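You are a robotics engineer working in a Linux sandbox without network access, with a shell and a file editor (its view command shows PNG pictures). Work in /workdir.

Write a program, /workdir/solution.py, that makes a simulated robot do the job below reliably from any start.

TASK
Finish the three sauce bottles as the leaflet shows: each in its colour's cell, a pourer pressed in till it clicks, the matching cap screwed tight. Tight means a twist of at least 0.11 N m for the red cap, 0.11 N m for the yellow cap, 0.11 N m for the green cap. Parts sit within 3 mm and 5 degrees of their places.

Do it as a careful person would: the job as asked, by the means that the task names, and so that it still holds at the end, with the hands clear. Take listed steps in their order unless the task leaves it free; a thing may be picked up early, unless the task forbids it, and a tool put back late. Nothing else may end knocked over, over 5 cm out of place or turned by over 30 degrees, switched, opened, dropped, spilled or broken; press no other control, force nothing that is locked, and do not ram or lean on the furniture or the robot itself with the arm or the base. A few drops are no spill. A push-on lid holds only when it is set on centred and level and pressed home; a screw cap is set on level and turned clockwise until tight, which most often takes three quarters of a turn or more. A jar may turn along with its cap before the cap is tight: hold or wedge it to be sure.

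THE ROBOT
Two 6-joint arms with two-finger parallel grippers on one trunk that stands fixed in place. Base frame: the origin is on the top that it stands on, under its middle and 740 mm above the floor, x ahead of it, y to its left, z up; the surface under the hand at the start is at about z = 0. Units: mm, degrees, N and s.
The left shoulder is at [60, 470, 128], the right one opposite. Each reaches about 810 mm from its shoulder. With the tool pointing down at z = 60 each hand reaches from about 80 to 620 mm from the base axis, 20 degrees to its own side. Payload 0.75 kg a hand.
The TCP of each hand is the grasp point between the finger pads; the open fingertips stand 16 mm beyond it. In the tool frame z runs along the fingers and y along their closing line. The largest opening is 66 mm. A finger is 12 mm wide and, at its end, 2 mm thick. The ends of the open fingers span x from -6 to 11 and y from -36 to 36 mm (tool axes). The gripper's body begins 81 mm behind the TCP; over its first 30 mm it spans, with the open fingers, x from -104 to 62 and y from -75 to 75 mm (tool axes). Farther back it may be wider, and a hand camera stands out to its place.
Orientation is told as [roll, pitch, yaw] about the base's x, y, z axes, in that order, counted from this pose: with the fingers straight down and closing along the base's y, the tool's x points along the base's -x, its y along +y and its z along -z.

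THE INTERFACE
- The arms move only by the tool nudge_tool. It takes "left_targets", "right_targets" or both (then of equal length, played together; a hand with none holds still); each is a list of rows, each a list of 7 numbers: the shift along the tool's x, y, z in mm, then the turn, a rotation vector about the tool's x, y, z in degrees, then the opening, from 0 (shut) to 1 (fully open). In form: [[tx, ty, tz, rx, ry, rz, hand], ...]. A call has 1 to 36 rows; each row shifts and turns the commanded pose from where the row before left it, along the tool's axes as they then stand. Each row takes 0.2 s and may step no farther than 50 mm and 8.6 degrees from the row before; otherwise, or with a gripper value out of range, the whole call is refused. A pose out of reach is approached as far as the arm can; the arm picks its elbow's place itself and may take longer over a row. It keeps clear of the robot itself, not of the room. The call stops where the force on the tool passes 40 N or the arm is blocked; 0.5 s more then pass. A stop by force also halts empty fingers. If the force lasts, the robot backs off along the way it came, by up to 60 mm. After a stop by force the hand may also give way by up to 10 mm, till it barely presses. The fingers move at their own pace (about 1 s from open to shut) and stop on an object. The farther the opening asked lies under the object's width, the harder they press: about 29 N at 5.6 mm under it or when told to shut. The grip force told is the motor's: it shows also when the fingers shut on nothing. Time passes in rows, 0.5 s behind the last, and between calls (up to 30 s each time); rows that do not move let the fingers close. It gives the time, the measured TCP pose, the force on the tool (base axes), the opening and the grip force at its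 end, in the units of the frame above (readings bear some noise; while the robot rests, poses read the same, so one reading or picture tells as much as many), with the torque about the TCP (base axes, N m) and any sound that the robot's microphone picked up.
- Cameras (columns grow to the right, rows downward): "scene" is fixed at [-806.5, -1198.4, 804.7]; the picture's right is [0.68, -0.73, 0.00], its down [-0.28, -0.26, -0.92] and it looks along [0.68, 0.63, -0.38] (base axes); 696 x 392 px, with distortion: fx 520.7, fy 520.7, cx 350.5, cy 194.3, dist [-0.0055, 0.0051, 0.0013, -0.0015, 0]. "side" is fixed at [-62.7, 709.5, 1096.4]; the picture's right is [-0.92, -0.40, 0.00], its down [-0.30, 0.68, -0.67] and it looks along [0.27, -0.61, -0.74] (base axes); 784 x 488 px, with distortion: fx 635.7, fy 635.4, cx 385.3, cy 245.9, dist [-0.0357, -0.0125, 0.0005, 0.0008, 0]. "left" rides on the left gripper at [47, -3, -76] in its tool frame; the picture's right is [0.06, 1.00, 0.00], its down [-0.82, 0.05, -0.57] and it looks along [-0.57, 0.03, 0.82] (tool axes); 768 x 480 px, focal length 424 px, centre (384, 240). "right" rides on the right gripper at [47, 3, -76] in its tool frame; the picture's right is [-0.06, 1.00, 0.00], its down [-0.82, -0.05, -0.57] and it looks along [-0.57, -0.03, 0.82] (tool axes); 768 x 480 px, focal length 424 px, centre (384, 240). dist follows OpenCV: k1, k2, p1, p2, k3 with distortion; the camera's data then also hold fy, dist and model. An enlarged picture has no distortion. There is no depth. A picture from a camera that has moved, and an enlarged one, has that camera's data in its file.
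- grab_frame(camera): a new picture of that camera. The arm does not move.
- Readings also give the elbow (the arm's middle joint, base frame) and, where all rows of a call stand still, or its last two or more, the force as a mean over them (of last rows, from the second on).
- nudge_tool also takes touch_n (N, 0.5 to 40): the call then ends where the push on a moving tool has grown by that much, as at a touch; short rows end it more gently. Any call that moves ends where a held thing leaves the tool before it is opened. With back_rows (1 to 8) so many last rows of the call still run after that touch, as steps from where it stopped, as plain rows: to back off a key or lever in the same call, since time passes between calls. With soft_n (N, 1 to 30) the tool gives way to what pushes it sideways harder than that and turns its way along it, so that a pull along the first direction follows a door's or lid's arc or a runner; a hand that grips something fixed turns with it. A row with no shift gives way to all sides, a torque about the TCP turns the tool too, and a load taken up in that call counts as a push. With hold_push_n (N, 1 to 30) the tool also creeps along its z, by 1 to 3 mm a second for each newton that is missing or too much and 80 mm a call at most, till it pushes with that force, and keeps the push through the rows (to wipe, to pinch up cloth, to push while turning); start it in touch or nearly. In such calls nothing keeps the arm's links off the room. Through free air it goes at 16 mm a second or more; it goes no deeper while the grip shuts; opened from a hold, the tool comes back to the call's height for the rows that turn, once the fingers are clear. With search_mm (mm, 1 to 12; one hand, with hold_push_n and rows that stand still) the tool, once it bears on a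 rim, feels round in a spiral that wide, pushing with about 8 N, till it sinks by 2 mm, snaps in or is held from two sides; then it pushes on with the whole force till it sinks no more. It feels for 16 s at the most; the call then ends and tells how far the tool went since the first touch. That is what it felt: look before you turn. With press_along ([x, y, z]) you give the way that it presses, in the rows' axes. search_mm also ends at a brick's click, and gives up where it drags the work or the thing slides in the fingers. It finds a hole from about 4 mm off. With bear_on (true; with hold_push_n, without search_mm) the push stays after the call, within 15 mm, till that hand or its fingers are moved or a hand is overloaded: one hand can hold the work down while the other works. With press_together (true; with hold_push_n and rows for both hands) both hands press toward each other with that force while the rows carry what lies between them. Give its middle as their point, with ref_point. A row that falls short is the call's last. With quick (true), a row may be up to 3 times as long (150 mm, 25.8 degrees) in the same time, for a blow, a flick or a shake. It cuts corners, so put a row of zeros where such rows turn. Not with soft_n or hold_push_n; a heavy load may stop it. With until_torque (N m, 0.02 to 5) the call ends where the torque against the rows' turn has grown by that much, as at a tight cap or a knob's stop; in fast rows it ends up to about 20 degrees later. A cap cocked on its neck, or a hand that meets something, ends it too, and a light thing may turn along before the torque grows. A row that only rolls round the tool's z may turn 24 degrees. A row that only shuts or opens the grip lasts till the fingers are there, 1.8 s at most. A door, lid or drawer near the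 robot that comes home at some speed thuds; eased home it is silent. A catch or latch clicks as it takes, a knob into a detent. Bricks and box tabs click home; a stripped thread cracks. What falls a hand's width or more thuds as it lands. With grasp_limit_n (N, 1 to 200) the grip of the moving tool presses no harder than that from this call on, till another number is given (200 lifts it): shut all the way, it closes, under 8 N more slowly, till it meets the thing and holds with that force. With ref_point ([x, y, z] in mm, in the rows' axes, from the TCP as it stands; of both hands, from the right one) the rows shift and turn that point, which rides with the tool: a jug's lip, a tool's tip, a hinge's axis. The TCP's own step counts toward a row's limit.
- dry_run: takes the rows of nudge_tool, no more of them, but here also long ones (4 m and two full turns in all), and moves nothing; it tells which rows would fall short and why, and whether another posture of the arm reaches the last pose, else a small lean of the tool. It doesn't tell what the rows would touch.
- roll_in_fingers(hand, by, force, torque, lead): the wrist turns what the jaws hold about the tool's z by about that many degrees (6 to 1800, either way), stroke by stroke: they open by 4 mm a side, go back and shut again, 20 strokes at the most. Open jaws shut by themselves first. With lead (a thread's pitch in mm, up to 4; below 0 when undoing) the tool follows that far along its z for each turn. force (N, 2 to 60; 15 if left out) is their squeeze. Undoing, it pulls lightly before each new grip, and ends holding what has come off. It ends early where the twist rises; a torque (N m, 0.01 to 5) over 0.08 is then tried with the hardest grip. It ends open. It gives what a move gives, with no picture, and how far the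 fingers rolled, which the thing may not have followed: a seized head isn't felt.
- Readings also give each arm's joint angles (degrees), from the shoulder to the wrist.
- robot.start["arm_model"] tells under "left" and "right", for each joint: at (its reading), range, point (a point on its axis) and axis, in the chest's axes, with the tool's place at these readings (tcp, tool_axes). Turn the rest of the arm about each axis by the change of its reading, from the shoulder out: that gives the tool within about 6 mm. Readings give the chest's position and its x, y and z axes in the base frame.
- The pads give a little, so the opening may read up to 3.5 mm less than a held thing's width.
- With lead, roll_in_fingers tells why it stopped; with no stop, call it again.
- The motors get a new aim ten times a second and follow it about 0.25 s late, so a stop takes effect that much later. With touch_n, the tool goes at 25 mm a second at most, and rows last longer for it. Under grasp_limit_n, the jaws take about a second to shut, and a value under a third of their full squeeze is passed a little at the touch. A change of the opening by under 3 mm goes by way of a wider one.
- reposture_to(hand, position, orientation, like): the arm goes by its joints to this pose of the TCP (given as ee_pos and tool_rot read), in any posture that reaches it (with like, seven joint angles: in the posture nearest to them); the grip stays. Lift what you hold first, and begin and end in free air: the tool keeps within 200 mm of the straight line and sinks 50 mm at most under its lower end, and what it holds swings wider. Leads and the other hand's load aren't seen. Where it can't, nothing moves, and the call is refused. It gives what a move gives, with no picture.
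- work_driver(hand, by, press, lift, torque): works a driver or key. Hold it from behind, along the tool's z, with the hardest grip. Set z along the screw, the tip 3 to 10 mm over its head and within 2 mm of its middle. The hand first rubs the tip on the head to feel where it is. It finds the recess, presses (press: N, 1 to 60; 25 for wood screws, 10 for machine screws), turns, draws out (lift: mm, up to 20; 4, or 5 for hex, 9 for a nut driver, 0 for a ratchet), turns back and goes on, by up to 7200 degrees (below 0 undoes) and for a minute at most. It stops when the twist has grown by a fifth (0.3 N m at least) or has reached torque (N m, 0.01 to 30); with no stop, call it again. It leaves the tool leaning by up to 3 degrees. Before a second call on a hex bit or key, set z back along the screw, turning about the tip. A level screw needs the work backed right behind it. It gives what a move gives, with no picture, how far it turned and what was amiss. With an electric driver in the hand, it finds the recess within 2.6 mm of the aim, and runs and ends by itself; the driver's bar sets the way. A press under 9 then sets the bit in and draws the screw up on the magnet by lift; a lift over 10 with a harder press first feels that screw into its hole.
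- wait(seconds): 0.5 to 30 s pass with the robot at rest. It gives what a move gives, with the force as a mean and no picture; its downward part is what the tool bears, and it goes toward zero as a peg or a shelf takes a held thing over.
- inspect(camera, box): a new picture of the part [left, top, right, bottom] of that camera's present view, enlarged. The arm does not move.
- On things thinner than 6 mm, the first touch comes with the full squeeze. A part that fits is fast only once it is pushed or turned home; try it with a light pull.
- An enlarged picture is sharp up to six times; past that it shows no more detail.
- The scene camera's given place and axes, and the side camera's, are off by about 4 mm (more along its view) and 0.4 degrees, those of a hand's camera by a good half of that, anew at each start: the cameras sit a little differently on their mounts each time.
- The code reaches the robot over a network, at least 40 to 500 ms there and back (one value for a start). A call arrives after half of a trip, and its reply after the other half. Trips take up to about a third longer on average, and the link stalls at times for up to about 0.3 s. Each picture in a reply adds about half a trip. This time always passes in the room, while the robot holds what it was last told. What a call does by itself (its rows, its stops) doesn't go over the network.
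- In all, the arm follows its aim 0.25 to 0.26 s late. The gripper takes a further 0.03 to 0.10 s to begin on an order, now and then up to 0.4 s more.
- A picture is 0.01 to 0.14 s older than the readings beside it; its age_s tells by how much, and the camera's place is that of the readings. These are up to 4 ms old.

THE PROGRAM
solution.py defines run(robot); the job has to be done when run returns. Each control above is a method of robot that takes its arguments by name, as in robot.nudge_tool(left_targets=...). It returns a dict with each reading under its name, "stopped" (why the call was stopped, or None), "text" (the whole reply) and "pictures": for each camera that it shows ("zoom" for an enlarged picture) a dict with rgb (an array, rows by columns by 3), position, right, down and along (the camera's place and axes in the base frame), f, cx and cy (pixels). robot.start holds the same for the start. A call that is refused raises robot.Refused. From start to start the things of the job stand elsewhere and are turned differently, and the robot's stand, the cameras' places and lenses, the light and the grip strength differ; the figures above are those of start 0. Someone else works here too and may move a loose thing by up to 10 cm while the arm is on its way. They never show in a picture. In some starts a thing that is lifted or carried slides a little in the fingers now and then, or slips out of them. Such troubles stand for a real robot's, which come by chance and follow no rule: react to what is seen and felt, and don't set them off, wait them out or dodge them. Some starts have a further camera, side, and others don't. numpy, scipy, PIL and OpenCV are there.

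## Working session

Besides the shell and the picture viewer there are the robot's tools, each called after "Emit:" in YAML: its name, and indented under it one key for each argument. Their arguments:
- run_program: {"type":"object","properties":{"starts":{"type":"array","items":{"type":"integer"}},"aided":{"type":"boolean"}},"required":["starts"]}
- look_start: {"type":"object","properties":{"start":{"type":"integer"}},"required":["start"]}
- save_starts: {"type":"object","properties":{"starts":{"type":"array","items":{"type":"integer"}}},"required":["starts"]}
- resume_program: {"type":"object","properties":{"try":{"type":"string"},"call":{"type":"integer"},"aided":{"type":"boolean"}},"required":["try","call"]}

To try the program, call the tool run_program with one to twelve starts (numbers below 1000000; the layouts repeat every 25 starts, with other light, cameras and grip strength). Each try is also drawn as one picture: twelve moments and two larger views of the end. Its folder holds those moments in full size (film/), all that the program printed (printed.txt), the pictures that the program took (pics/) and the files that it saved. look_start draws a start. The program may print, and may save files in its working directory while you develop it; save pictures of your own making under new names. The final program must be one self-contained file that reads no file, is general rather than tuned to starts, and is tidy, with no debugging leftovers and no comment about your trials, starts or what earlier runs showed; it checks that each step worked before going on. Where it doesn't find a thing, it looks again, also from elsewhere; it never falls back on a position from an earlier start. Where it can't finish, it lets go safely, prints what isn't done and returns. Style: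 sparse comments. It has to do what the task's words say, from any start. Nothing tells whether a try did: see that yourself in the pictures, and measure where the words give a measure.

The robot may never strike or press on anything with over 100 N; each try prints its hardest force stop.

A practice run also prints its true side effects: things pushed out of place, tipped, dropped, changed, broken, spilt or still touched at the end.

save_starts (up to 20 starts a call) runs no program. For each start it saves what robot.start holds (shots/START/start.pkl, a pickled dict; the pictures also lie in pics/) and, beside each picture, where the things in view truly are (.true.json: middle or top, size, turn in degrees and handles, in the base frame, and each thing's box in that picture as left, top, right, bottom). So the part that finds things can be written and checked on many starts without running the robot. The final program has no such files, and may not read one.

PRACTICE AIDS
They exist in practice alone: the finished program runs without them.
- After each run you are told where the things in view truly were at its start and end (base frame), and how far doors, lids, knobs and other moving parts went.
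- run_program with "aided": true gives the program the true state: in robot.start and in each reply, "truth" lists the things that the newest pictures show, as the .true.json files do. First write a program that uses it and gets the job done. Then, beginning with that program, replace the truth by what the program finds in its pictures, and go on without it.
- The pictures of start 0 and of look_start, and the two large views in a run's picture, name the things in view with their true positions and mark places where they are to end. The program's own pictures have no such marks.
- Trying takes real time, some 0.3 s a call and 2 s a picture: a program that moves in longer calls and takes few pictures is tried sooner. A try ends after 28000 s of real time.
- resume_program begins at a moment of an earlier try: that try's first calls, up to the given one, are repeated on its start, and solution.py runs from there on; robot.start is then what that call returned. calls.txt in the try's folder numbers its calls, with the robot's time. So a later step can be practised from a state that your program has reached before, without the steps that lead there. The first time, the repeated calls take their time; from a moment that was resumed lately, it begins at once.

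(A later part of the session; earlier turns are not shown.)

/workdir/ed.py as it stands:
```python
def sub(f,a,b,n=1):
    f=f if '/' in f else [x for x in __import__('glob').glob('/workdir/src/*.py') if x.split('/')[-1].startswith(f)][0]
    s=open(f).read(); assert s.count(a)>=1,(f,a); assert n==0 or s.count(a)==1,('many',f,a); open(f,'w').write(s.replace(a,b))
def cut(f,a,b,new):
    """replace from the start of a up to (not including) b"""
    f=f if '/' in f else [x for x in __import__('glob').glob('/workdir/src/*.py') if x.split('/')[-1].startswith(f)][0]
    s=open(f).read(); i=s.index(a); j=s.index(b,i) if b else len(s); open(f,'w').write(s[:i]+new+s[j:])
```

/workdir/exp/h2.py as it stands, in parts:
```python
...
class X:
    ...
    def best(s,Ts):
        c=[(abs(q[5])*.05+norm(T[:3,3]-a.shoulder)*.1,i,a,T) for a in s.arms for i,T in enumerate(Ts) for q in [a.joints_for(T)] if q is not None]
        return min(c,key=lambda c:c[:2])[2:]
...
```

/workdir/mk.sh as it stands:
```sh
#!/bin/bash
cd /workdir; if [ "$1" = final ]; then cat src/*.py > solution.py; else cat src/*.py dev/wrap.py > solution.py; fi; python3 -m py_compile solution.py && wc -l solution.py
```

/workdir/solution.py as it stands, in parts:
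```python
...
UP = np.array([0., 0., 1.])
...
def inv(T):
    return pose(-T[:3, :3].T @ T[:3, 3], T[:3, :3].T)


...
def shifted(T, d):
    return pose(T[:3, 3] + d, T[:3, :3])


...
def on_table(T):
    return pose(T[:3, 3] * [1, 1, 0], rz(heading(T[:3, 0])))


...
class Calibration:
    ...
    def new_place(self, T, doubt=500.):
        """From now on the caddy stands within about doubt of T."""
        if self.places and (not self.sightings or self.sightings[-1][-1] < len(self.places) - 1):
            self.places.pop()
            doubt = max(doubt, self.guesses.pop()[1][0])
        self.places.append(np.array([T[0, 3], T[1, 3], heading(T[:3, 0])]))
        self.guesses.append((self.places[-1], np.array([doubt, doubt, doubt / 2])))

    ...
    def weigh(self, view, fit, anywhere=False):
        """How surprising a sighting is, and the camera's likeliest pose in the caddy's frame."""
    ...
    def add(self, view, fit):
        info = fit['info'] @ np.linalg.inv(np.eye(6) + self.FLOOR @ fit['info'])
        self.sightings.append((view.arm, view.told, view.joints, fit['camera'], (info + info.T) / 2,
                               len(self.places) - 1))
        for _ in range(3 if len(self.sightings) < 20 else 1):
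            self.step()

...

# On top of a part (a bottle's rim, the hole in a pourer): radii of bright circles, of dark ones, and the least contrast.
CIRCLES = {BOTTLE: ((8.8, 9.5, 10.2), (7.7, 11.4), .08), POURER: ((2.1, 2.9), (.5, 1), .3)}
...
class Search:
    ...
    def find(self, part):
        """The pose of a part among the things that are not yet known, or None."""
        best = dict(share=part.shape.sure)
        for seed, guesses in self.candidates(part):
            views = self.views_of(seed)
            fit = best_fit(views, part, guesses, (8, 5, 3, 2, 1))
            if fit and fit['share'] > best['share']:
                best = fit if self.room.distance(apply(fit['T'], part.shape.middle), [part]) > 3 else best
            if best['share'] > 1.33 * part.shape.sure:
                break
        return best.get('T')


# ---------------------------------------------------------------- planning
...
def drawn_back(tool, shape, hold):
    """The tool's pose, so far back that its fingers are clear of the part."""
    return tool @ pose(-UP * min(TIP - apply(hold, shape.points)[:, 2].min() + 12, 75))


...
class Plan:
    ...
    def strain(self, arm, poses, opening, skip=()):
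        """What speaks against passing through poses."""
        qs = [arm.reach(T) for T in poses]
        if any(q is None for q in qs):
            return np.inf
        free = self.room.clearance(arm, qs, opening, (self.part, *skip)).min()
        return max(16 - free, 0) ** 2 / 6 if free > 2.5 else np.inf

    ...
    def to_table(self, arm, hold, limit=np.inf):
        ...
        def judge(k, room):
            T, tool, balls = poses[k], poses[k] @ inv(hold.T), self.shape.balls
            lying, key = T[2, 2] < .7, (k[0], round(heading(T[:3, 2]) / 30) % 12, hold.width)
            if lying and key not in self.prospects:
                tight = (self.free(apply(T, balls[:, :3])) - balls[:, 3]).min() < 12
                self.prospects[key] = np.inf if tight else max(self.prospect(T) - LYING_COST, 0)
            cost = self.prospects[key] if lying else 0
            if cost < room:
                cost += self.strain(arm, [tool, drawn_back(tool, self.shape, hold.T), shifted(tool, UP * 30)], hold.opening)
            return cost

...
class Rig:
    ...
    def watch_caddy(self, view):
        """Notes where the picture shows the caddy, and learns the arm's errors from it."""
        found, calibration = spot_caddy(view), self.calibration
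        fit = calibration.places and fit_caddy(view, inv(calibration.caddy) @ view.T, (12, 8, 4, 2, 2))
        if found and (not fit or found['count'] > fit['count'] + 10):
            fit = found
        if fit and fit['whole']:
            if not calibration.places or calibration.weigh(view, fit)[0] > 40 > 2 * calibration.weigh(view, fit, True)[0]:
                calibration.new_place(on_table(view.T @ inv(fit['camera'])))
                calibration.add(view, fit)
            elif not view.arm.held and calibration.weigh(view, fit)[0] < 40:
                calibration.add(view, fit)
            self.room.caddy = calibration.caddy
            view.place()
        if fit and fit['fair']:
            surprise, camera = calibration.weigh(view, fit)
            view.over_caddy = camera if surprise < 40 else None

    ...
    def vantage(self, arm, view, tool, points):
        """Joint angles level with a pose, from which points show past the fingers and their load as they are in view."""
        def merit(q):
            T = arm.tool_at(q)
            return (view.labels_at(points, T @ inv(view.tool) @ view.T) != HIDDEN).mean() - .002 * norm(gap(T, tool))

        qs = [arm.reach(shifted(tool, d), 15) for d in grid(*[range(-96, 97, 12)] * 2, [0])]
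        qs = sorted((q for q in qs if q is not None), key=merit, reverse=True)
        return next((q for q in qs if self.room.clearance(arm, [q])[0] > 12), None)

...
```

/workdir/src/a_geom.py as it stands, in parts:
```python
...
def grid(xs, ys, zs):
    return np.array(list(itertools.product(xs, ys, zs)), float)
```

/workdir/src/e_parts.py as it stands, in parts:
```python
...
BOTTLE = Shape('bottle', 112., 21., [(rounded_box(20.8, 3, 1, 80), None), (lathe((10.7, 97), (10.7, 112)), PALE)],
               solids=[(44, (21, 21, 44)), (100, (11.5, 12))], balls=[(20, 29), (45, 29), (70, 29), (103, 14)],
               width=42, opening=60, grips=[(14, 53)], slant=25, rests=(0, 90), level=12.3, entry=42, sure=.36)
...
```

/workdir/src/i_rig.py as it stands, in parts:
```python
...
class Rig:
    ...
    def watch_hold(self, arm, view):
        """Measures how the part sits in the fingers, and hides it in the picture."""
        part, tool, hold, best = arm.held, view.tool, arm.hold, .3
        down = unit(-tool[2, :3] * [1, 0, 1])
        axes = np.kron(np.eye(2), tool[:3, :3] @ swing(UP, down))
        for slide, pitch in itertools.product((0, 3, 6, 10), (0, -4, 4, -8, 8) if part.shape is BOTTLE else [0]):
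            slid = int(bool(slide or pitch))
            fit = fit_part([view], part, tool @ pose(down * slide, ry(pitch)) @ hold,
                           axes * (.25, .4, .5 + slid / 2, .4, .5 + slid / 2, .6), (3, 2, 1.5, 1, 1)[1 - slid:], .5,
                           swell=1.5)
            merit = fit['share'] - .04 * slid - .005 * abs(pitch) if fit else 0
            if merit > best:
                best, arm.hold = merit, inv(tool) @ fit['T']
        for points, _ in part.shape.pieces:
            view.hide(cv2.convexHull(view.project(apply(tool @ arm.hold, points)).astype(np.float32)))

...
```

```bash
cd /workdir && cat > /tmp/e.py <<'EOF'
import sys; sys.path.insert(0,'/workdir')
from ed import *
sub('i','''        for slide, pitch in itertools.product((0, 3, 6, 10), (0, -4, 4, -8, 8) if part.shape is BOTTLE else [0]):
''','''        slips = grid((0, 3, 6, 10, -4), (0, -4, 4, -8, 8)) if part.shape is BOTTLE else grid((0, 3, 6, 10), [0])
        for slide, pitch in slips:
''')
EOF
python3 /tmp/e.py; cat src/a_geom.py; awk 'length>120 {print FILENAME": "FNR": "length}' src/*.py
```

```text
"""Finishes three sauce bottles: bottles into the caddy, pourers pressed in, caps screwed tight."""
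import collections
import functools
import itertools
import re

import cv2
import numpy as np
from scipy import ndimage
from scipy.spatial.transform import Rotation

RAD = np.pi / 180
UP = np.array([0., 0., 1.])
DOWN = np.diag([-1., 1., -1.])
WOOD, RED, YELLOW, GREEN, PALE, DARK, BLUE, HIDDEN = range(8)
COLOURS = {RED: 'red', YELLOW: 'yellow', GREEN: 'green'}


class Trouble(Exception):
    """A step did not go as it should."""


# ---------------------------------------------------------------- geometry

def norm(v):
    return float(np.linalg.norm(v))


def unit(v):
    v = np.asarray(v, float)
    return v / max(norm(v), 1e-9)


def skew(v):
    return np.array([[0, -v[2], v[1]], [v[2], 0, -v[0]], [-v[1], v[0], 0.]])


def cross(a, b):
    return skew(a) @ b


def turn(v):
    """Rotation matrix of a rotation vector in degrees."""
    return cv2.Rodrigues(np.asarray(v, float) * RAD)[0]


def turn_of(R):
    return Rotation.from_matrix(R).as_rotvec(degrees=True)


def rx(a):
    return turn([a, 0, 0])


def ry(a):
    return turn([0, a, 0])


def rz(a):
    return turn([0, 0, a])


def wrap(a, period=360):
    return (a + period / 2) % period - period / 2


def heading(v):
    return float(np.degrees(np.arctan2(v[1], v[0])))


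def angle(a, b):
    return float(np.degrees(np.arccos(np.clip(unit(a) @ unit(b), -1, 1))))


def swing(a, b):
    """The smallest rotation that takes direction a to direction b."""
    axis = cross(unit(a), unit(b))
    if norm(axis) < 1e-9:
        axis = cross(a, [.6, .8, 0.01])
    return turn(unit(axis) * angle(a, b))


def pose(p=(0, 0, 0), R=None):
    T = np.eye(4)
    T[:3, 3] = p
    if R is not None:
        T[:3, :3] = R
    return T


def inv(T):
    return pose(-T[:3, :3].T @ T[:3, 3], T[:3, :3].T)


def apply(T, points):
    return np.asarray(points, float) @ T[:3, :3].T + T[:3, 3]


def shifted(T, d):
    return pose(T[:3, 3] + d, T[:3, :3])


def about(point, R):
    return pose(point - R @ point, R)


def moved(T, x):
    """T shifted by x[:3] and turned by x[3:] about its own origin, both in base axes."""
    return pose(T[:3, 3] + x[:3], turn(x[3:6]) @ T[:3, :3])


def gap(A, B):
    """The x for which moved(A, x) is B."""
    return np.r_[B[:3, 3] - A[:3, 3], turn_of(B[:3, :3] @ A[:3, :3].T)]


def carry(origin, point):
    """Maps a small motion about origin to the same motion about point."""
    M = np.eye(6)
    M[:3, 3:] = -skew(point - origin) * RAD
    return M


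def on_table(T):
    return pose(T[:3, 3] * [1, 1, 0], rz(heading(T[:3, 0])))


def ring(radius, z, n=32):
    a = np.arange(n) * 2 * np.pi / n
    return np.c_[radius * np.cos(a), radius * np.sin(a), np.full(n, float(z))]


def grid(xs, ys, zs):
    return np.array(list(itertools.product(xs, ys, zs)), float)


src/e_parts.py: 187: 121
src/h_plan.py: 186: 124
src/i_rig.py: 93: 122
src/i_rig.py: 120: 121
```

```bash
cd /workdir && cat src/b_view.py src/c_arm.py
```

```text
# ---------------------------------------------------------------- pictures

def tones(rgb):
    """Red against green, green against blue, brightest and dimmest channel; overexposure is made up for."""
    r, g, b = np.moveaxis(rgb, -1, 0)
    g = g + 45 * np.clip((g - 247) / 7, 0, 1)
    r = r + np.maximum(1.25 * g - r, 0) * np.clip((r - 247) / 7, 0, 1)
    return (np.log((r + 4) / (g + 4)), np.log((g + 11) / (b + 11)),
            np.maximum(np.maximum(r, g), b), np.minimum(np.minimum(r, g), b))


def amber(u, top):
    """Above zero for yellow, below for green; green sauce in the shade comes near to yellow in hue."""
    return u - np.maximum(.52 - top / 520, .08)


def classify(rgb):
    """Gives each pixel a colour class."""
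    u, v, top, _ = tones(cv2.GaussianBlur(rgb, (0, 0), .8))
    labels = np.full(u.shape, WOOD, np.uint8)
    labels[u + v < .58] = PALE
    labels[(u > .68) & (u > v + .2)] = RED
    labels[(v > .68) & (v > u + .38)] = YELLOW
    labels[(amber(u, top) < 0) & (v > u + .35) & (v > .2)] = GREEN
    labels[(u < 0) & (v < -.1)] = BLUE
    labels[(top < 62) & (labels != GREEN) & (labels != RED) | (top < 25)] = DARK
    return labels


def likeness(rgb, colours):
    """How well each row of pixels suits its class, from 0 to 1."""
    u, v, top, low = tones(rgb)
    suits = [np.minimum((.85 - np.log((top + 10) / (low + 10))) / .4, (top - 35) / 40),
             np.minimum(u - .55, u - v - .05) / .25,
             np.minimum(np.minimum(v - .5, v - u - .2), 2 * amber(u, top) + .36) / .3,
             np.minimum(.2 - amber(u, top), v - u - .2) / .3]
    return np.clip(np.select([colours[:, None] == c for c in (PALE, RED, YELLOW, GREEN)], suits), 0, 1)


def sample(image, xy, nearest=False):
    xy = np.clip(xy, -9999, 9999).astype(np.float32)
    if nearest:
        return cv2.remap(image, xy, None, cv2.INTER_NEAREST, borderValue=HIDDEN)
    return cv2.remap(image, xy, None, cv2.INTER_LINEAR, borderMode=cv2.BORDER_REPLICATE)


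def camera_pose(picture):
    axes = np.c_[picture['right'], picture['down'], picture['along']]
    return pose(picture['position'], Rotation.from_matrix(axes).as_matrix())


# One finger as the hand camera sees it; y counts outward from its pad.
FINGER_OUTLINE = np.array([(9, 0, 15.7), (-1.4, 0, 15.7), (-22.5, 5.3, -49), (0, 70, -62), (29.5, 70, -47),
                           (29.5, 18, -47), (19, 27, -38), (9, 1.5, 15.7)])


class View:
    """One picture of a hand camera, with the readings that place it."""

    def __init__(self, picture, arm):
        self.arm, self.opening = arm, arm.opening
        self.rgb, self.f = picture['rgb'], picture['f']
        self.centre = np.array([picture['cx'], picture['cy']]) - .5
        self.told, self.joints = camera_pose(picture), arm.joint_axes(arm.q)
        self.place()
        self.sort_pixels()
        self.over_caddy = None

    def place(self):
        self.T = self.arm.corrected(self.told @ inv(self.arm.mount), self.joints) @ self.arm.mount

    @property
    def tool(self):
        return self.T @ inv(self.arm.mount) @ self.arm.fingers

    def sort_pixels(self):
        self.labels = classify(self.rgb.astype(np.float32))
        for side in (-1, 1):
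            self.hide(self.project(apply(self.tool, (FINGER_OUTLINE + [0, self.opening / 2, 0]) * [1, side, 1])))

    def hide(self, polygon):
        polygon = [polygon.round().astype(np.int32)]
        cv2.fillPoly(self.labels, polygon, HIDDEN)
        cv2.polylines(self.labels, polygon, True, HIDDEN, 5)

    def project(self, points, T=None):
        T = self.T if T is None else T
        d = (points - T[:3, 3]) @ T[:3, :3]
        return d[..., :2] / np.maximum(d[..., 2:], 1.) * self.f + self.centre

    def rays(self, xy):
        xy = np.atleast_2d(xy)
        return np.c_[(xy - self.centre) / self.f, np.ones(len(xy))] @ self.T[:3, :3].T

    def on_level(self, xy, z):
        d = self.rays(xy)
        return self.T[:3, 3] + d * ((z - self.T[2, 3]) / np.minimum(d[:, 2], -1e-3))[:, None]

    def labels_at(self, points, T=None):
        xy = self.project(points, T)
        return sample(self.labels, xy.reshape(-1, xy.shape[-2], 2), True).reshape(xy.shape[:-1])

    def normals(self, points, along, out, T=None):
        """The pixels of points on edges, and the edges' normals there, pointing the way of out."""
        xy = self.project(points, T)
        along = self.project(points + along * .5, T) - xy
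        normals = np.c_[along[:, 1], -along[:, 0]] / (np.linalg.norm(along, axis=1)[:, None] + 1e-9)
        return xy, normals * np.sign(((self.project(points + out * .5, T) - xy) * normals).sum(1))[:, None]

    def slopes(self, points, normals, origin, T=None):
        """How far points move along picture normals for a small motion about origin."""
        T = self.T if T is None else T
        d = (points - T[:3, 3]) @ T[:3, :3]
        g = np.c_[normals, -(normals * d[:, :2]).sum(1) / d[:, 2]] * (self.f / d[:, 2:]) @ T[:3, :3].T
        return np.c_[g, np.cross(points - origin, g) * RAD]

    def edges(self, xy, normals, inside, outside, reach):
        """Finds along each normal where an inside class gives way to an outside one (bit masks)."""
        steps = np.arange(-reach - 4, reach + 5.)
        bits = 1 << sample(self.labels, xy[:, None] + normals[:, None] * steps[:, None], True).astype(int)
        a, b = (bits & inside[:, None] > 0) * 1., (bits & outside[:, None] > 0) * 1.
        n = 2 * reach + 1
        score = sum(a[:, k:k + n] + b[:, k + 6:k + 6 + n] for k in range(3))
        score += .1 * (a[:, 3:3 + n] - a[:, 5:5 + n]) - .2 * abs(steps[4:-4]) / reach
        return score.max(1) > 4.5, self.sharpen(xy, normals, steps[4 + score.argmax(1)])

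    def borders(self, xy, normals, colours, reach, plain):
        """Finds along each normal where a part's colour ends; plain is the weight of any other step in colour."""
        steps = np.arange(-reach - 3, reach + 4.)
        line = sample(self.rgb, xy[:, None] + normals[:, None] * steps[:, None]).astype(np.float32)
        line = (line[:, 1:] + line[:, :-1]) / 2
        like, level = likeness(line, colours), np.log(line + 25)
        score = like[:, :-5] - like[:, 5:]
        score += plain * np.minimum(np.linalg.norm(level[:, 1:-4] - level[:, 4:-1], axis=2) / .5, 1)
        best = (score + .3 * (like[:, 2:-3] - like[:, 3:-2]) - .15 * abs(steps[3:-3]) / reach).argmax(1)
        return score[np.arange(len(xy)), best] > .35, self.sharpen(xy, normals, steps[3 + best])

    def sharpen(self, xy, normals, coarse):
        fine = np.arange(-3, 3.01, .25)
        line = sample(self.rgb, xy[:, None] + normals[:, None] * (coarse[:, None] + fine)[..., None]).astype(float)
        first, last = line[:, :3].mean(1), line[:, -3:].mean(1)
        step = first - last
        share = ((line - last[:, None]) * step[:, None]).sum(2) / ((step ** 2).sum(1)[:, None] + 1)
        return coarse - 3.125 + np.clip(share, 0, 1).sum(1) * .25

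    def behind(self, caddy, points):
        """Which points the caddy's top hides."""
        eye = self.T[:3, 3]
        d = points - eye
        crossing = (eye - caddy[:3, 3] + d * (CADDY_TOP - eye[2]) / np.minimum(d[..., 2:], -1)) @ caddy[:3, :2]
        return (points[..., 2] < CADDY_TOP + 1) & (abs(crossing) < CADDY_HALF + 2).all(-1)


def find_fingers(views):
    """Where the fingers stand in the frame that the camera is taken to ride in."""
    view, camera = views[0], views[0].arm.mount
    grey = np.log(np.mean([v.rgb.mean(2) for v in views], 0).astype(np.float32) + 20)
    lines, edges = [(0, 1, .2, .8, (0, -1, 0)), (7, 6, .02, .3, (1, 0, 0)), (1, 2, .03, .2, (0, -1, 0))], []
    for side, (i, j, t0, t1, away) in itertools.product((-1, 1), lines):
        a, b = (FINGER_OUTLINE[[i, j]] + [0, FULL_OPEN / 2, 0]) * [1, side, 1]
        edges += [(a + t * (b - a), unit(b - a), np.multiply(away, [1, side, 1])) for t in np.linspace(t0, t1, 12)]
    points, along, out = np.moveaxis(edges, 1, 0)
    shifts = grid(*[np.arange(-14, 14.1)] * 3)
    inside, outside = [sample(grey, view.project(points + out * d + shifts[:, None], camera)) for d in (-1, 1)]
    shift = shifts[np.minimum(outside - inside, .5).mean(1).argmax()]
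    for reach in (10, 6, 4, 3):
        P = points + shift
        xy, normals = view.normals(P, along, out, camera)
        steps = np.arange(-reach, reach + .1, .25)
        line = sample(grey, xy[:, None] + normals[:, None] * steps[:, None])
        off = steps[ndimage.gaussian_filter1d(line, 3, 1, order=1).argmax(1)]
        A, x = view.slopes(P, normals, P, camera)[:, :3], np.zeros(3)
        for _ in range(8):
            w = 1 / (1 + ((off - A @ x) / (.4 * reach)) ** 2)
            x = np.linalg.solve(A.T @ (A * w[:, None]) + np.eye(3), A.T @ (w * off))
        shift = shift + x
    return pose(shift)


# ---------------------------------------------------------------- the caddy

CELL_X = {RED: -76., YELLOW: 0., GREEN: 76.}
CADDY_HALF, CADDY_TOP, MARK_Z, MARK_Y = np.array([116., 44.]), 46., 46.6, 34.5


def rectangle_edges(centre, half, counts):
    points, normals = [], []
    for k, sign in itertools.product((0, 1), (-1, 1)):
        for t in np.linspace(-1, 1, counts[1 - k] + 2)[1:-1]:
            p, n = np.array(centre, float), np.zeros(3)
            p[k] += sign * half[k]
            p[1 - k] += t * half[1 - k]
            n[k] = sign
            points.append(p)
            normals.append(n)
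    return np.array(points), np.array(normals)


def caddy_edges():
    parts = [(*rectangle_edges((x, y, MARK_Z), (18, 5.5), (9, 3)), colour)
             for colour, x in CELL_X.items() for y in (-MARK_Y, MARK_Y)]
    parts.append((*rectangle_edges((0, 0, CADDY_TOP), CADDY_HALF, (24, 12)), PALE))
    return (np.concatenate([p[0] for p in parts]), np.concatenate([p[1] for p in parts]),
            np.concatenate([np.full(len(p[0]), p[2]) for p in parts]))


EDGE_AT, EDGE_OUT, EDGE_CLASS = caddy_edges()
CADDY_SPOTS = EDGE_AT - 3 * EDGE_OUT


def fit_caddy(view, camera, reaches):
    """Refines the camera's pose in the caddy's frame on the edges of the marks and of the top."""
    mark = EDGE_CLASS != PALE
    start, bias, origin = camera, np.zeros(2), np.array([0, 0, CADDY_TOP])
    weak = np.diag(1 / np.array([40., 40, 40, 10, 10, 10, .3, .4]) ** 2)
    for reach in reaches:
        xy, normals = view.normals(EDGE_AT, np.cross(UP, EDGE_OUT), EDGE_OUT, camera)
        ok, off = view.edges(xy, normals, 1 << EDGE_CLASS, np.where(mark, 1 << PALE, 1 << WOOD), reach)
        ok &= mark | (((camera[:3, 3] - EDGE_AT) * EDGE_OUT).sum(1) < 0)
        if (ok & mark).sum() < 12:
            return None
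        A = np.c_[view.slopes(EDGE_AT, normals, origin, camera), mark, ~mark][ok]
        drift = np.r_[gap(pose(origin), inv(camera @ inv(start)) @ pose(origin)), bias]
        y = off[ok] - A[:, 6:] @ bias
        x = np.zeros(8)
        for _ in range(6):
            w = 1 / (1 + ((y - A @ x) / (.2 * reach)) ** 2) / .7 ** 2
            H = A.T @ (A * w[:, None])
            x = np.linalg.solve(H + weak, A.T @ (w * y) - weak @ drift)
        camera = inv(moved(pose(origin), x) @ pose(-origin)) @ camera
        bias = bias + x[6:]
    info = H[:6, :6] - H[:6, 6:] @ np.linalg.solve(H[6:, 6:] + weak[6:, 6:], H[6:, :6])
    good = abs(y - A @ x) < 1
    rows = np.bincount(EDGE_AT[ok][good & mark[ok], 1] > 0, minlength=2)
    return dict(camera=camera, info=info, count=good.sum(), fair=rows.sum() >= 24 and good.mean() > .7,
                whole=rows.sum() >= 60 and rows.min() >= 16 and good.mean() > .8)


def spot_caddy(view):
    """Looks for the caddy anywhere in a picture; gives the fit, or None."""
    blobs = []
    for colour in COLOURS:
        n, _, stats, centres = cv2.connectedComponentsWithStats((view.labels == colour).astype(np.uint8))
        for k in range(1, n):
            p = view.on_level(centres[k], MARK_Z)[0]
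            d = p - view.T[:3, 3]
            area = stats[k, 4] * (d @ view.T[:3, 2]) ** 3 / view.f ** 2 / abs(d[2])
            if 150 < area < 750 and norm(d) < 600:
                blobs.append((colour, p))
    guesses = []
    for (c1, p1), (c2, p2) in itertools.combinations(blobs, 2):
        for y1, y2 in itertools.product((-MARK_Y, MARK_Y), repeat=2):
            a, b = np.array([CELL_X[c1], y1, MARK_Z]), np.array([CELL_X[c2], y2, MARK_Z])
            scale = norm(p2 - p1) / max(norm(b - a), 1)
            if not .8 < scale < 1.25:
                continue
            R = rz(heading(p2 - p1) - heading(b - a))
            camera = inv(pose(p1 - R @ a, R)) @ view.T
            camera[:3, 3] = a + (camera[:3, 3] - a) / scale
            hits = view.labels_at(CADDY_SPOTS, camera) == EDGE_CLASS
            guesses.append((hits[EDGE_CLASS != PALE].sum() + .3 * hits[EDGE_CLASS == PALE].sum(), camera))
    best = None
    for _, camera in sorted(guesses, key=lambda g: -g[0])[:4]:
        fit = fit_caddy(view, camera, (16, 12, 8, 4, 2, 2))
        if fit and fit['whole'] and (not best or fit['count'] > best['count']):
            T = view.T @ inv(fit['camera'])
            if angle(T[:3, 2], UP) < 12 and abs(fit['camera'][2, 3] - view.T[2, 3]) < 35:
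                best = fit
    return best


# ---------------------------------------------------------------- the arms

UPPER, FOREARM, WRIST = np.array([60., 0, 300]), 300., 199.7
FLANGE = np.array([[0, 0, 1.], [0, 1, 0], [-1, 0, 0]])
FULL_REACH, SPARE, FULL_OPEN, TIP = norm(UPPER) + FOREARM, 12., 66., 15.7
# Spread of an arm's errors: joint zeros, tool offset, base offset, sag of shoulder, elbow and wrist.
ERROR_SPREAD = np.array([1, 1, 1, 3, 2, 2, 4, 3, 4, .5, .5, 2, 3, 3, 2, .3, .3, .3, .4, .4, .5])


class Kinematics:
    """The joints of one arm and the errors of its readings."""

    def __init__(self, side, start):
        self.side, self.sign = side, -1 if side == 'left' else 1
        model = start['arm_model'][side]
        self.shoulder = np.array(model['point'][1], float) + np.round(start['chest position'])
        self.signs = np.array([self.sign, 1, 1, self.sign, 1, self.sign])
        limits = np.sort(np.delete(model['range'], 2, 0) * self.signs[:, None], axis=1)
        self.limits = np.clip(limits, np.c_[[-120, -180, 14, -115, 12, -180]], np.c_[[120, 180, 162, 115, 180, 180]])
        self.errors = np.zeros(len(ERROR_SPREAD))
        self.fingers = np.eye(4)

    def joint_axes(self, q):
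        """A point on each joint's axis, its direction, and the pose of the tool."""
        waist = rz(q[0])
        upper = waist @ ry(q[1])
        elbow = self.shoulder + upper @ UPPER
        fore = upper @ ry(q[2] - 90)
        wrist = elbow + fore[:, 0] * FOREARM
        rolled = fore @ rx(q[3])
        hand = rolled @ ry(q[4]) @ rx(q[5])
        points = np.array([self.shoulder, self.shoulder, elbow, wrist, wrist, wrist])
        axes = np.array([UP, waist[:, 1], waist[:, 1], fore[:, 0], rolled[:, 1], hand[:, 0]])
        return points, axes, pose(wrist + hand[:, 0] * WRIST, hand @ FLANGE)

    def solve(self, T):
        """Joint angles for poses as the readings tell them, and how much reach is left over."""
        d = T[..., :3, 3] - T[..., :3, 2] * WRIST - self.shoulder
        reach, upper, lean = np.linalg.norm(d, axis=-1), norm(UPPER), np.arctan2(UPPER[0], UPPER[2])
        span = np.clip(reach, 50, FULL_REACH - .01)
        waist = np.arctan2(d[..., 1], d[..., 0])
        shoulder = (np.arccos(d[..., 2] / reach) - lean
                    - np.arccos((upper ** 2 + span ** 2 - FOREARM ** 2) / (2 * upper * span)))
        elbow = np.pi + lean - np.arccos((upper ** 2 + FOREARM ** 2 - span ** 2) / (2 * upper * FOREARM))
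        c, s, cp, sp = np.cos(waist), np.sin(waist), np.sin(shoulder + elbow), -np.cos(shoulder + elbow)
        fore = np.stack([c * cp, s * cp, -sp, -s, c, 0 * c, c * sp, s * sp, cp], -1).reshape(*c.shape, 3, 3)
        M = fore @ T[..., :3, :3] @ FLANGE.T
        wrist = (np.arctan2(M[..., 1, 0], -M[..., 2, 0]), np.arccos(np.clip(M[..., 0, 0], -1, 1)),
                 np.arctan2(M[..., 0, 1], M[..., 0, 2]))
        return np.stack([waist, shoulder, elbow, *wrist], -1) / RAD, FULL_REACH - reach

    def levers(self, joints):
        """How far gravity reaches out from shoulder, elbow and wrist, relative to a usual posture."""
        points, axes, T = joints
        d = T[:3, 3] - points[[1, 2, 4]]
        return (d[:, 0] * axes[[1, 2, 4], 1] - d[:, 1] * axes[[1, 2, 4], 0]) / [300, 300, 200] - [1.5, .9, 0]

    def corrected(self, told, joints):
        """Where the hand really is when the readings give the pose told."""
        e, (points, axes, _) = self.errors, joints
        offsets = e[:6].copy()
        offsets[[1, 2, 4]] += e[18:] * self.levers(joints)
        T = told @ pose(e[6:9], turn(e[9:12]))
        for j in range(5, -1, -1):
            T = about(points[j], turn(axes[j] * offsets[j])) @ T
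        return shifted(about(self.shoulder, turn(e[15:18])) @ T, e[12:15])

    def jacobian(self, joints, point):
        points, axes, _ = joints
        return np.c_[np.cross(axes, point - points) * RAD, axes].T

    def error_slopes(self, joints, point):
        J, T = self.jacobian(joints, point), joints[2]
        return np.c_[J, carry(T[:3, 3], point) @ np.kron(np.eye(2), T[:3, :3]), carry(self.shoulder, point),
                     J[:, [1, 2, 4]] * self.levers(joints)]

    def tool_at(self, q):
        joints = self.joint_axes(q)
        return self.corrected(joints[2], joints) @ self.fingers

    def rough_joints(self, T):
        """Like solve, for true poses of the fingers; the sag is left out."""
        e = self.errors
        base = shifted(about(self.shoulder, turn(e[15:18])), e[12:15])
        q, spare = self.solve(inv(base) @ T @ inv(pose(e[6:9], turn(e[9:12])) @ self.fingers))
        return q - e[:6], spare

    def leeway(self, q):
        """How far the joints are from their limits."""
        return np.minimum(q - self.limits[:, 0], self.limits[:, 1] - q).min(-1)

    def joints_for(self, T, margin=2., spare=25.):
        """The joint readings at which the fingers really stand at T; None if too near a limit or the full reach."""
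        q, left = self.rough_joints(T)
        if left < spare:
            return None
        q[[1, 2, 4]] -= self.errors[18:] * self.levers(self.joint_axes(q))
        return q if self.leeway(q) > margin else None


class Calibration:
    """Estimates both arms' errors and the caddy's pose from all sightings of the caddy."""
    FLOOR = np.diag([.25, .25, .25, .06, .06, .06]) ** 2

    def __init__(self, arms):
        self.arms, self.sightings, self.places, self.guesses = arms, [], [], []

    @property
    def caddy(self):
        x, y, yaw = self.places[-1]
        return pose([x, y, 0], rz(yaw))

    def new_place(self, T, doubt=500.):
        """From now on the caddy stands within about doubt of T."""
        if self.places and (not self.sightings or self.sightings[-1][-1] < len(self.places) - 1):
            self.places.pop()
            doubt = max(doubt, self.guesses.pop()[1][0])
        self.places.append(np.array([T[0, 3], T[1, 3], heading(T[:3, 0])]))
        self.guesses.append((self.places[-1], np.array([doubt, doubt, doubt / 2])))

    def doubt(self, arm, joints, caddy):
        """The covariance of where an arm's camera will see the caddy."""
        n, i = len(ERROR_SPREAD), self.arms.index(arm)
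        A = np.zeros((6, len(self.covariance)))
        A[:, i * n:i * n + n] = arm.error_slopes(joints, caddy[:3, 3] + UP * CADDY_TOP)
        A[[0, 1, 5], [-3, -2, -1]] = -1
        return A @ self.covariance @ A.T

    def gain(self, arm, q):
        """How much a sighting at these joint angles would tell."""
        return np.linalg.slogdet(self.doubt(arm, arm.joint_axes(q), self.caddy) + 4 * self.FLOOR)[1]

    def weigh(self, view, fit, anywhere=False):
        """How surprising a sighting is, and the camera's likeliest pose in the caddy's frame."""
        caddy = on_table(view.T @ inv(fit['camera'])) if anywhere else self.caddy
        top, axes, expected = pose(UP * CADDY_TOP), np.kron(np.eye(2), caddy[:3, :3]), inv(caddy) @ view.T
        r = gap(top, expected @ inv(fit['camera']) @ top)
        doubt = axes.T @ self.doubt(view.arm, view.joints, caddy) @ axes + 16 * self.FLOOR
        doubt += anywhere * np.diag([400, 400, 0, 0, 0, 100])
        pull = np.linalg.solve(np.eye(6) + fit['info'] @ doubt, fit['info'] @ r)
        return r @ pull, top @ inv(moved(top, doubt @ pull)) @ expected

    def add(self, view, fit):
        info = fit['info'] @ np.linalg.inv(np.eye(6) + self.FLOOR @ fit['info'])
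        self.sightings.append((view.arm, view.told, view.joints, fit['camera'], (info + info.T) / 2,
                               len(self.places) - 1))
        for _ in range(3 if len(self.sightings) < 20 else 1):
            self.step()

    def step(self):
        n = len(ERROR_SPREAD)
        guesses, doubts = zip(*self.guesses)
        H = np.diag(1 / np.r_[ERROR_SPREAD, ERROR_SPREAD, np.ravel(doubts)] ** 2)
        b = -H @ np.r_[self.arms[0].errors, self.arms[1].errors, np.ravel(self.places) - np.ravel(guesses)]
        top = pose([0, 0, CADDY_TOP])
        for arm, told, joints, camera, info, k in self.sightings:
            x, y, yaw = self.places[k]
            caddy = pose([x, y, 0], rz(yaw)) @ top
            seen = arm.corrected(told @ inv(arm.mount), joints) @ arm.mount @ inv(camera) @ top
            local = np.kron(np.eye(2), rz(-yaw))
            r = local @ gap(seen, caddy)
            A = np.zeros((6, len(b)))
            i = self.arms.index(arm) * n
            A[:, i:i + n] = local @ arm.error_slopes(joints, caddy[:3, 3])
            A[:, 2 * n + 3 * k:2 * n + 3 * k + 3] = -local[:, [0, 1, 5]]
            w = info / (1 + r @ info @ r / 40) if len(self.sightings) > 14 else info
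            H += A.T @ w @ A
            b += A.T @ w @ r
        self.covariance = np.linalg.inv(H)
        x = self.covariance @ b
        for i, arm in enumerate(self.arms):
            arm.errors = arm.errors + x[i * n:i * n + n]
        self.places = [p + x[2 * n + 3 * k:2 * n + 3 * k + 3] for k, p in enumerate(self.places)]
```

```bash
cd /workdir && cat > /tmp/e.py <<'EOF'
import sys; sys.path.insert(0,'/workdir')
from ed import *
sub('a','''def grid(xs, ys, zs):
    return np.array(list(itertools.product(xs, ys, zs)), float)''','''def grid(*axes):
    return np.array(list(itertools.product(*axes)), float)''')
sub('e','''# On top of a part (a bottle's rim, the hole in a pourer): radii of bright circles, of dark ones, and the least contrast.''',
 '''# On a bottle's rim and round the hole in a pourer: radii of bright circles, of dark ones, and the least contrast.''')
sub('h','''                cost += self.strain(arm, [tool, drawn_back(tool, self.shape, hold.T), shifted(tool, UP * 30)], hold.opening)
''','''                way = [tool, drawn_back(tool, self.shape, hold.T), shifted(tool, UP * 30)]
                cost += self.strain(arm, way, hold.opening)
''')
sub('i','''            if not calibration.places or calibration.weigh(view, fit)[0] > 40 > 2 * calibration.weigh(view, fit, True)[0]:
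                calibration.new_place(on_table(view.T @ inv(fit['camera'])))
                calibration.add(view, fit)
            elif not view.arm.held and calibration.weigh(view, fit)[0] < 40:
''','''            surprise = calibration.weigh(view, fit)[0] if calibration.places else None
            if surprise is None or surprise > 40 and calibration.weigh(view, fit, anywhere=True)[0] < 20:
                calibration.new_place(on_table(view.T @ inv(fit['camera'])))
                calibration.add(view, fit)
            elif surprise < 40 and not view.arm.held:
''')
sub('i','''        """Joint angles level with a pose, from which points show past the fingers and their load as they are in view."""''',
 '''        """Joint angles level with a pose, from which points show past the fingers and what they hold in view."""''')
sub('g','''    return best.get('T')

''','''    return best.get('T')

''') if False else None
EOF
python3 /tmp/e.py; awk 'length>120 {print FILENAME": "FNR": "length}' src/*.py; ./mk.sh final; python3 -m pyflakes solution.py 2>&1 | head; python3 -m pycodestyle --max-line-length=120 solution.py 2>&1 | head; grep -n -B3 "^# ------" solution.py | head -60; ./mk.sh
```

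```text
2033 solution.py
python3.13: No module named pyflakes
python3.13: No module named pycodestyle
20-    """A step did not go as it should."""
21-
22-
23:# ---------------------------------------------------------------- geometry
--
134-    return np.array(list(itertools.product(*axes)), float)
135-
136-
137:# ---------------------------------------------------------------- pictures
--
313-    return pose(shift)
314-
315-
316:# ---------------------------------------------------------------- the caddy
--
405-    return best
406-
407-
408:# ---------------------------------------------------------------- the arms
--
727-        raise Trouble('the hand does not come to rest where it should')
728-
729-
730:# ---------------------------------------------------------------- the parts
--
930-    return dict(T=T @ pose(best), share=float(np.median((bright[:, k] - dark[:, k] > least).mean(1))))
931-
932-
933:# ---------------------------------------------------------------- the room
--
1066-    return abs((a - b) * [1, 1, 1, .6, .6, .4]).max()
1067-
1068-
1069:# ---------------------------------------------------------------- finding things
--
1261-        return best.get('T')
1262-
1263-
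1264:# ---------------------------------------------------------------- planning
--
1483-    return pose(T[:3, 3] * [1, 1, 0], swing(T[:3, 2], UP) @ T[:3, :3])
1484-
1485-
1486:# ---------------------------------------------------------------- looking about
--
1728-        raise Trouble('its open end does not show')
1729-
1730-
1731:# ---------------------------------------------------------------- the job
2162 solution.py
```

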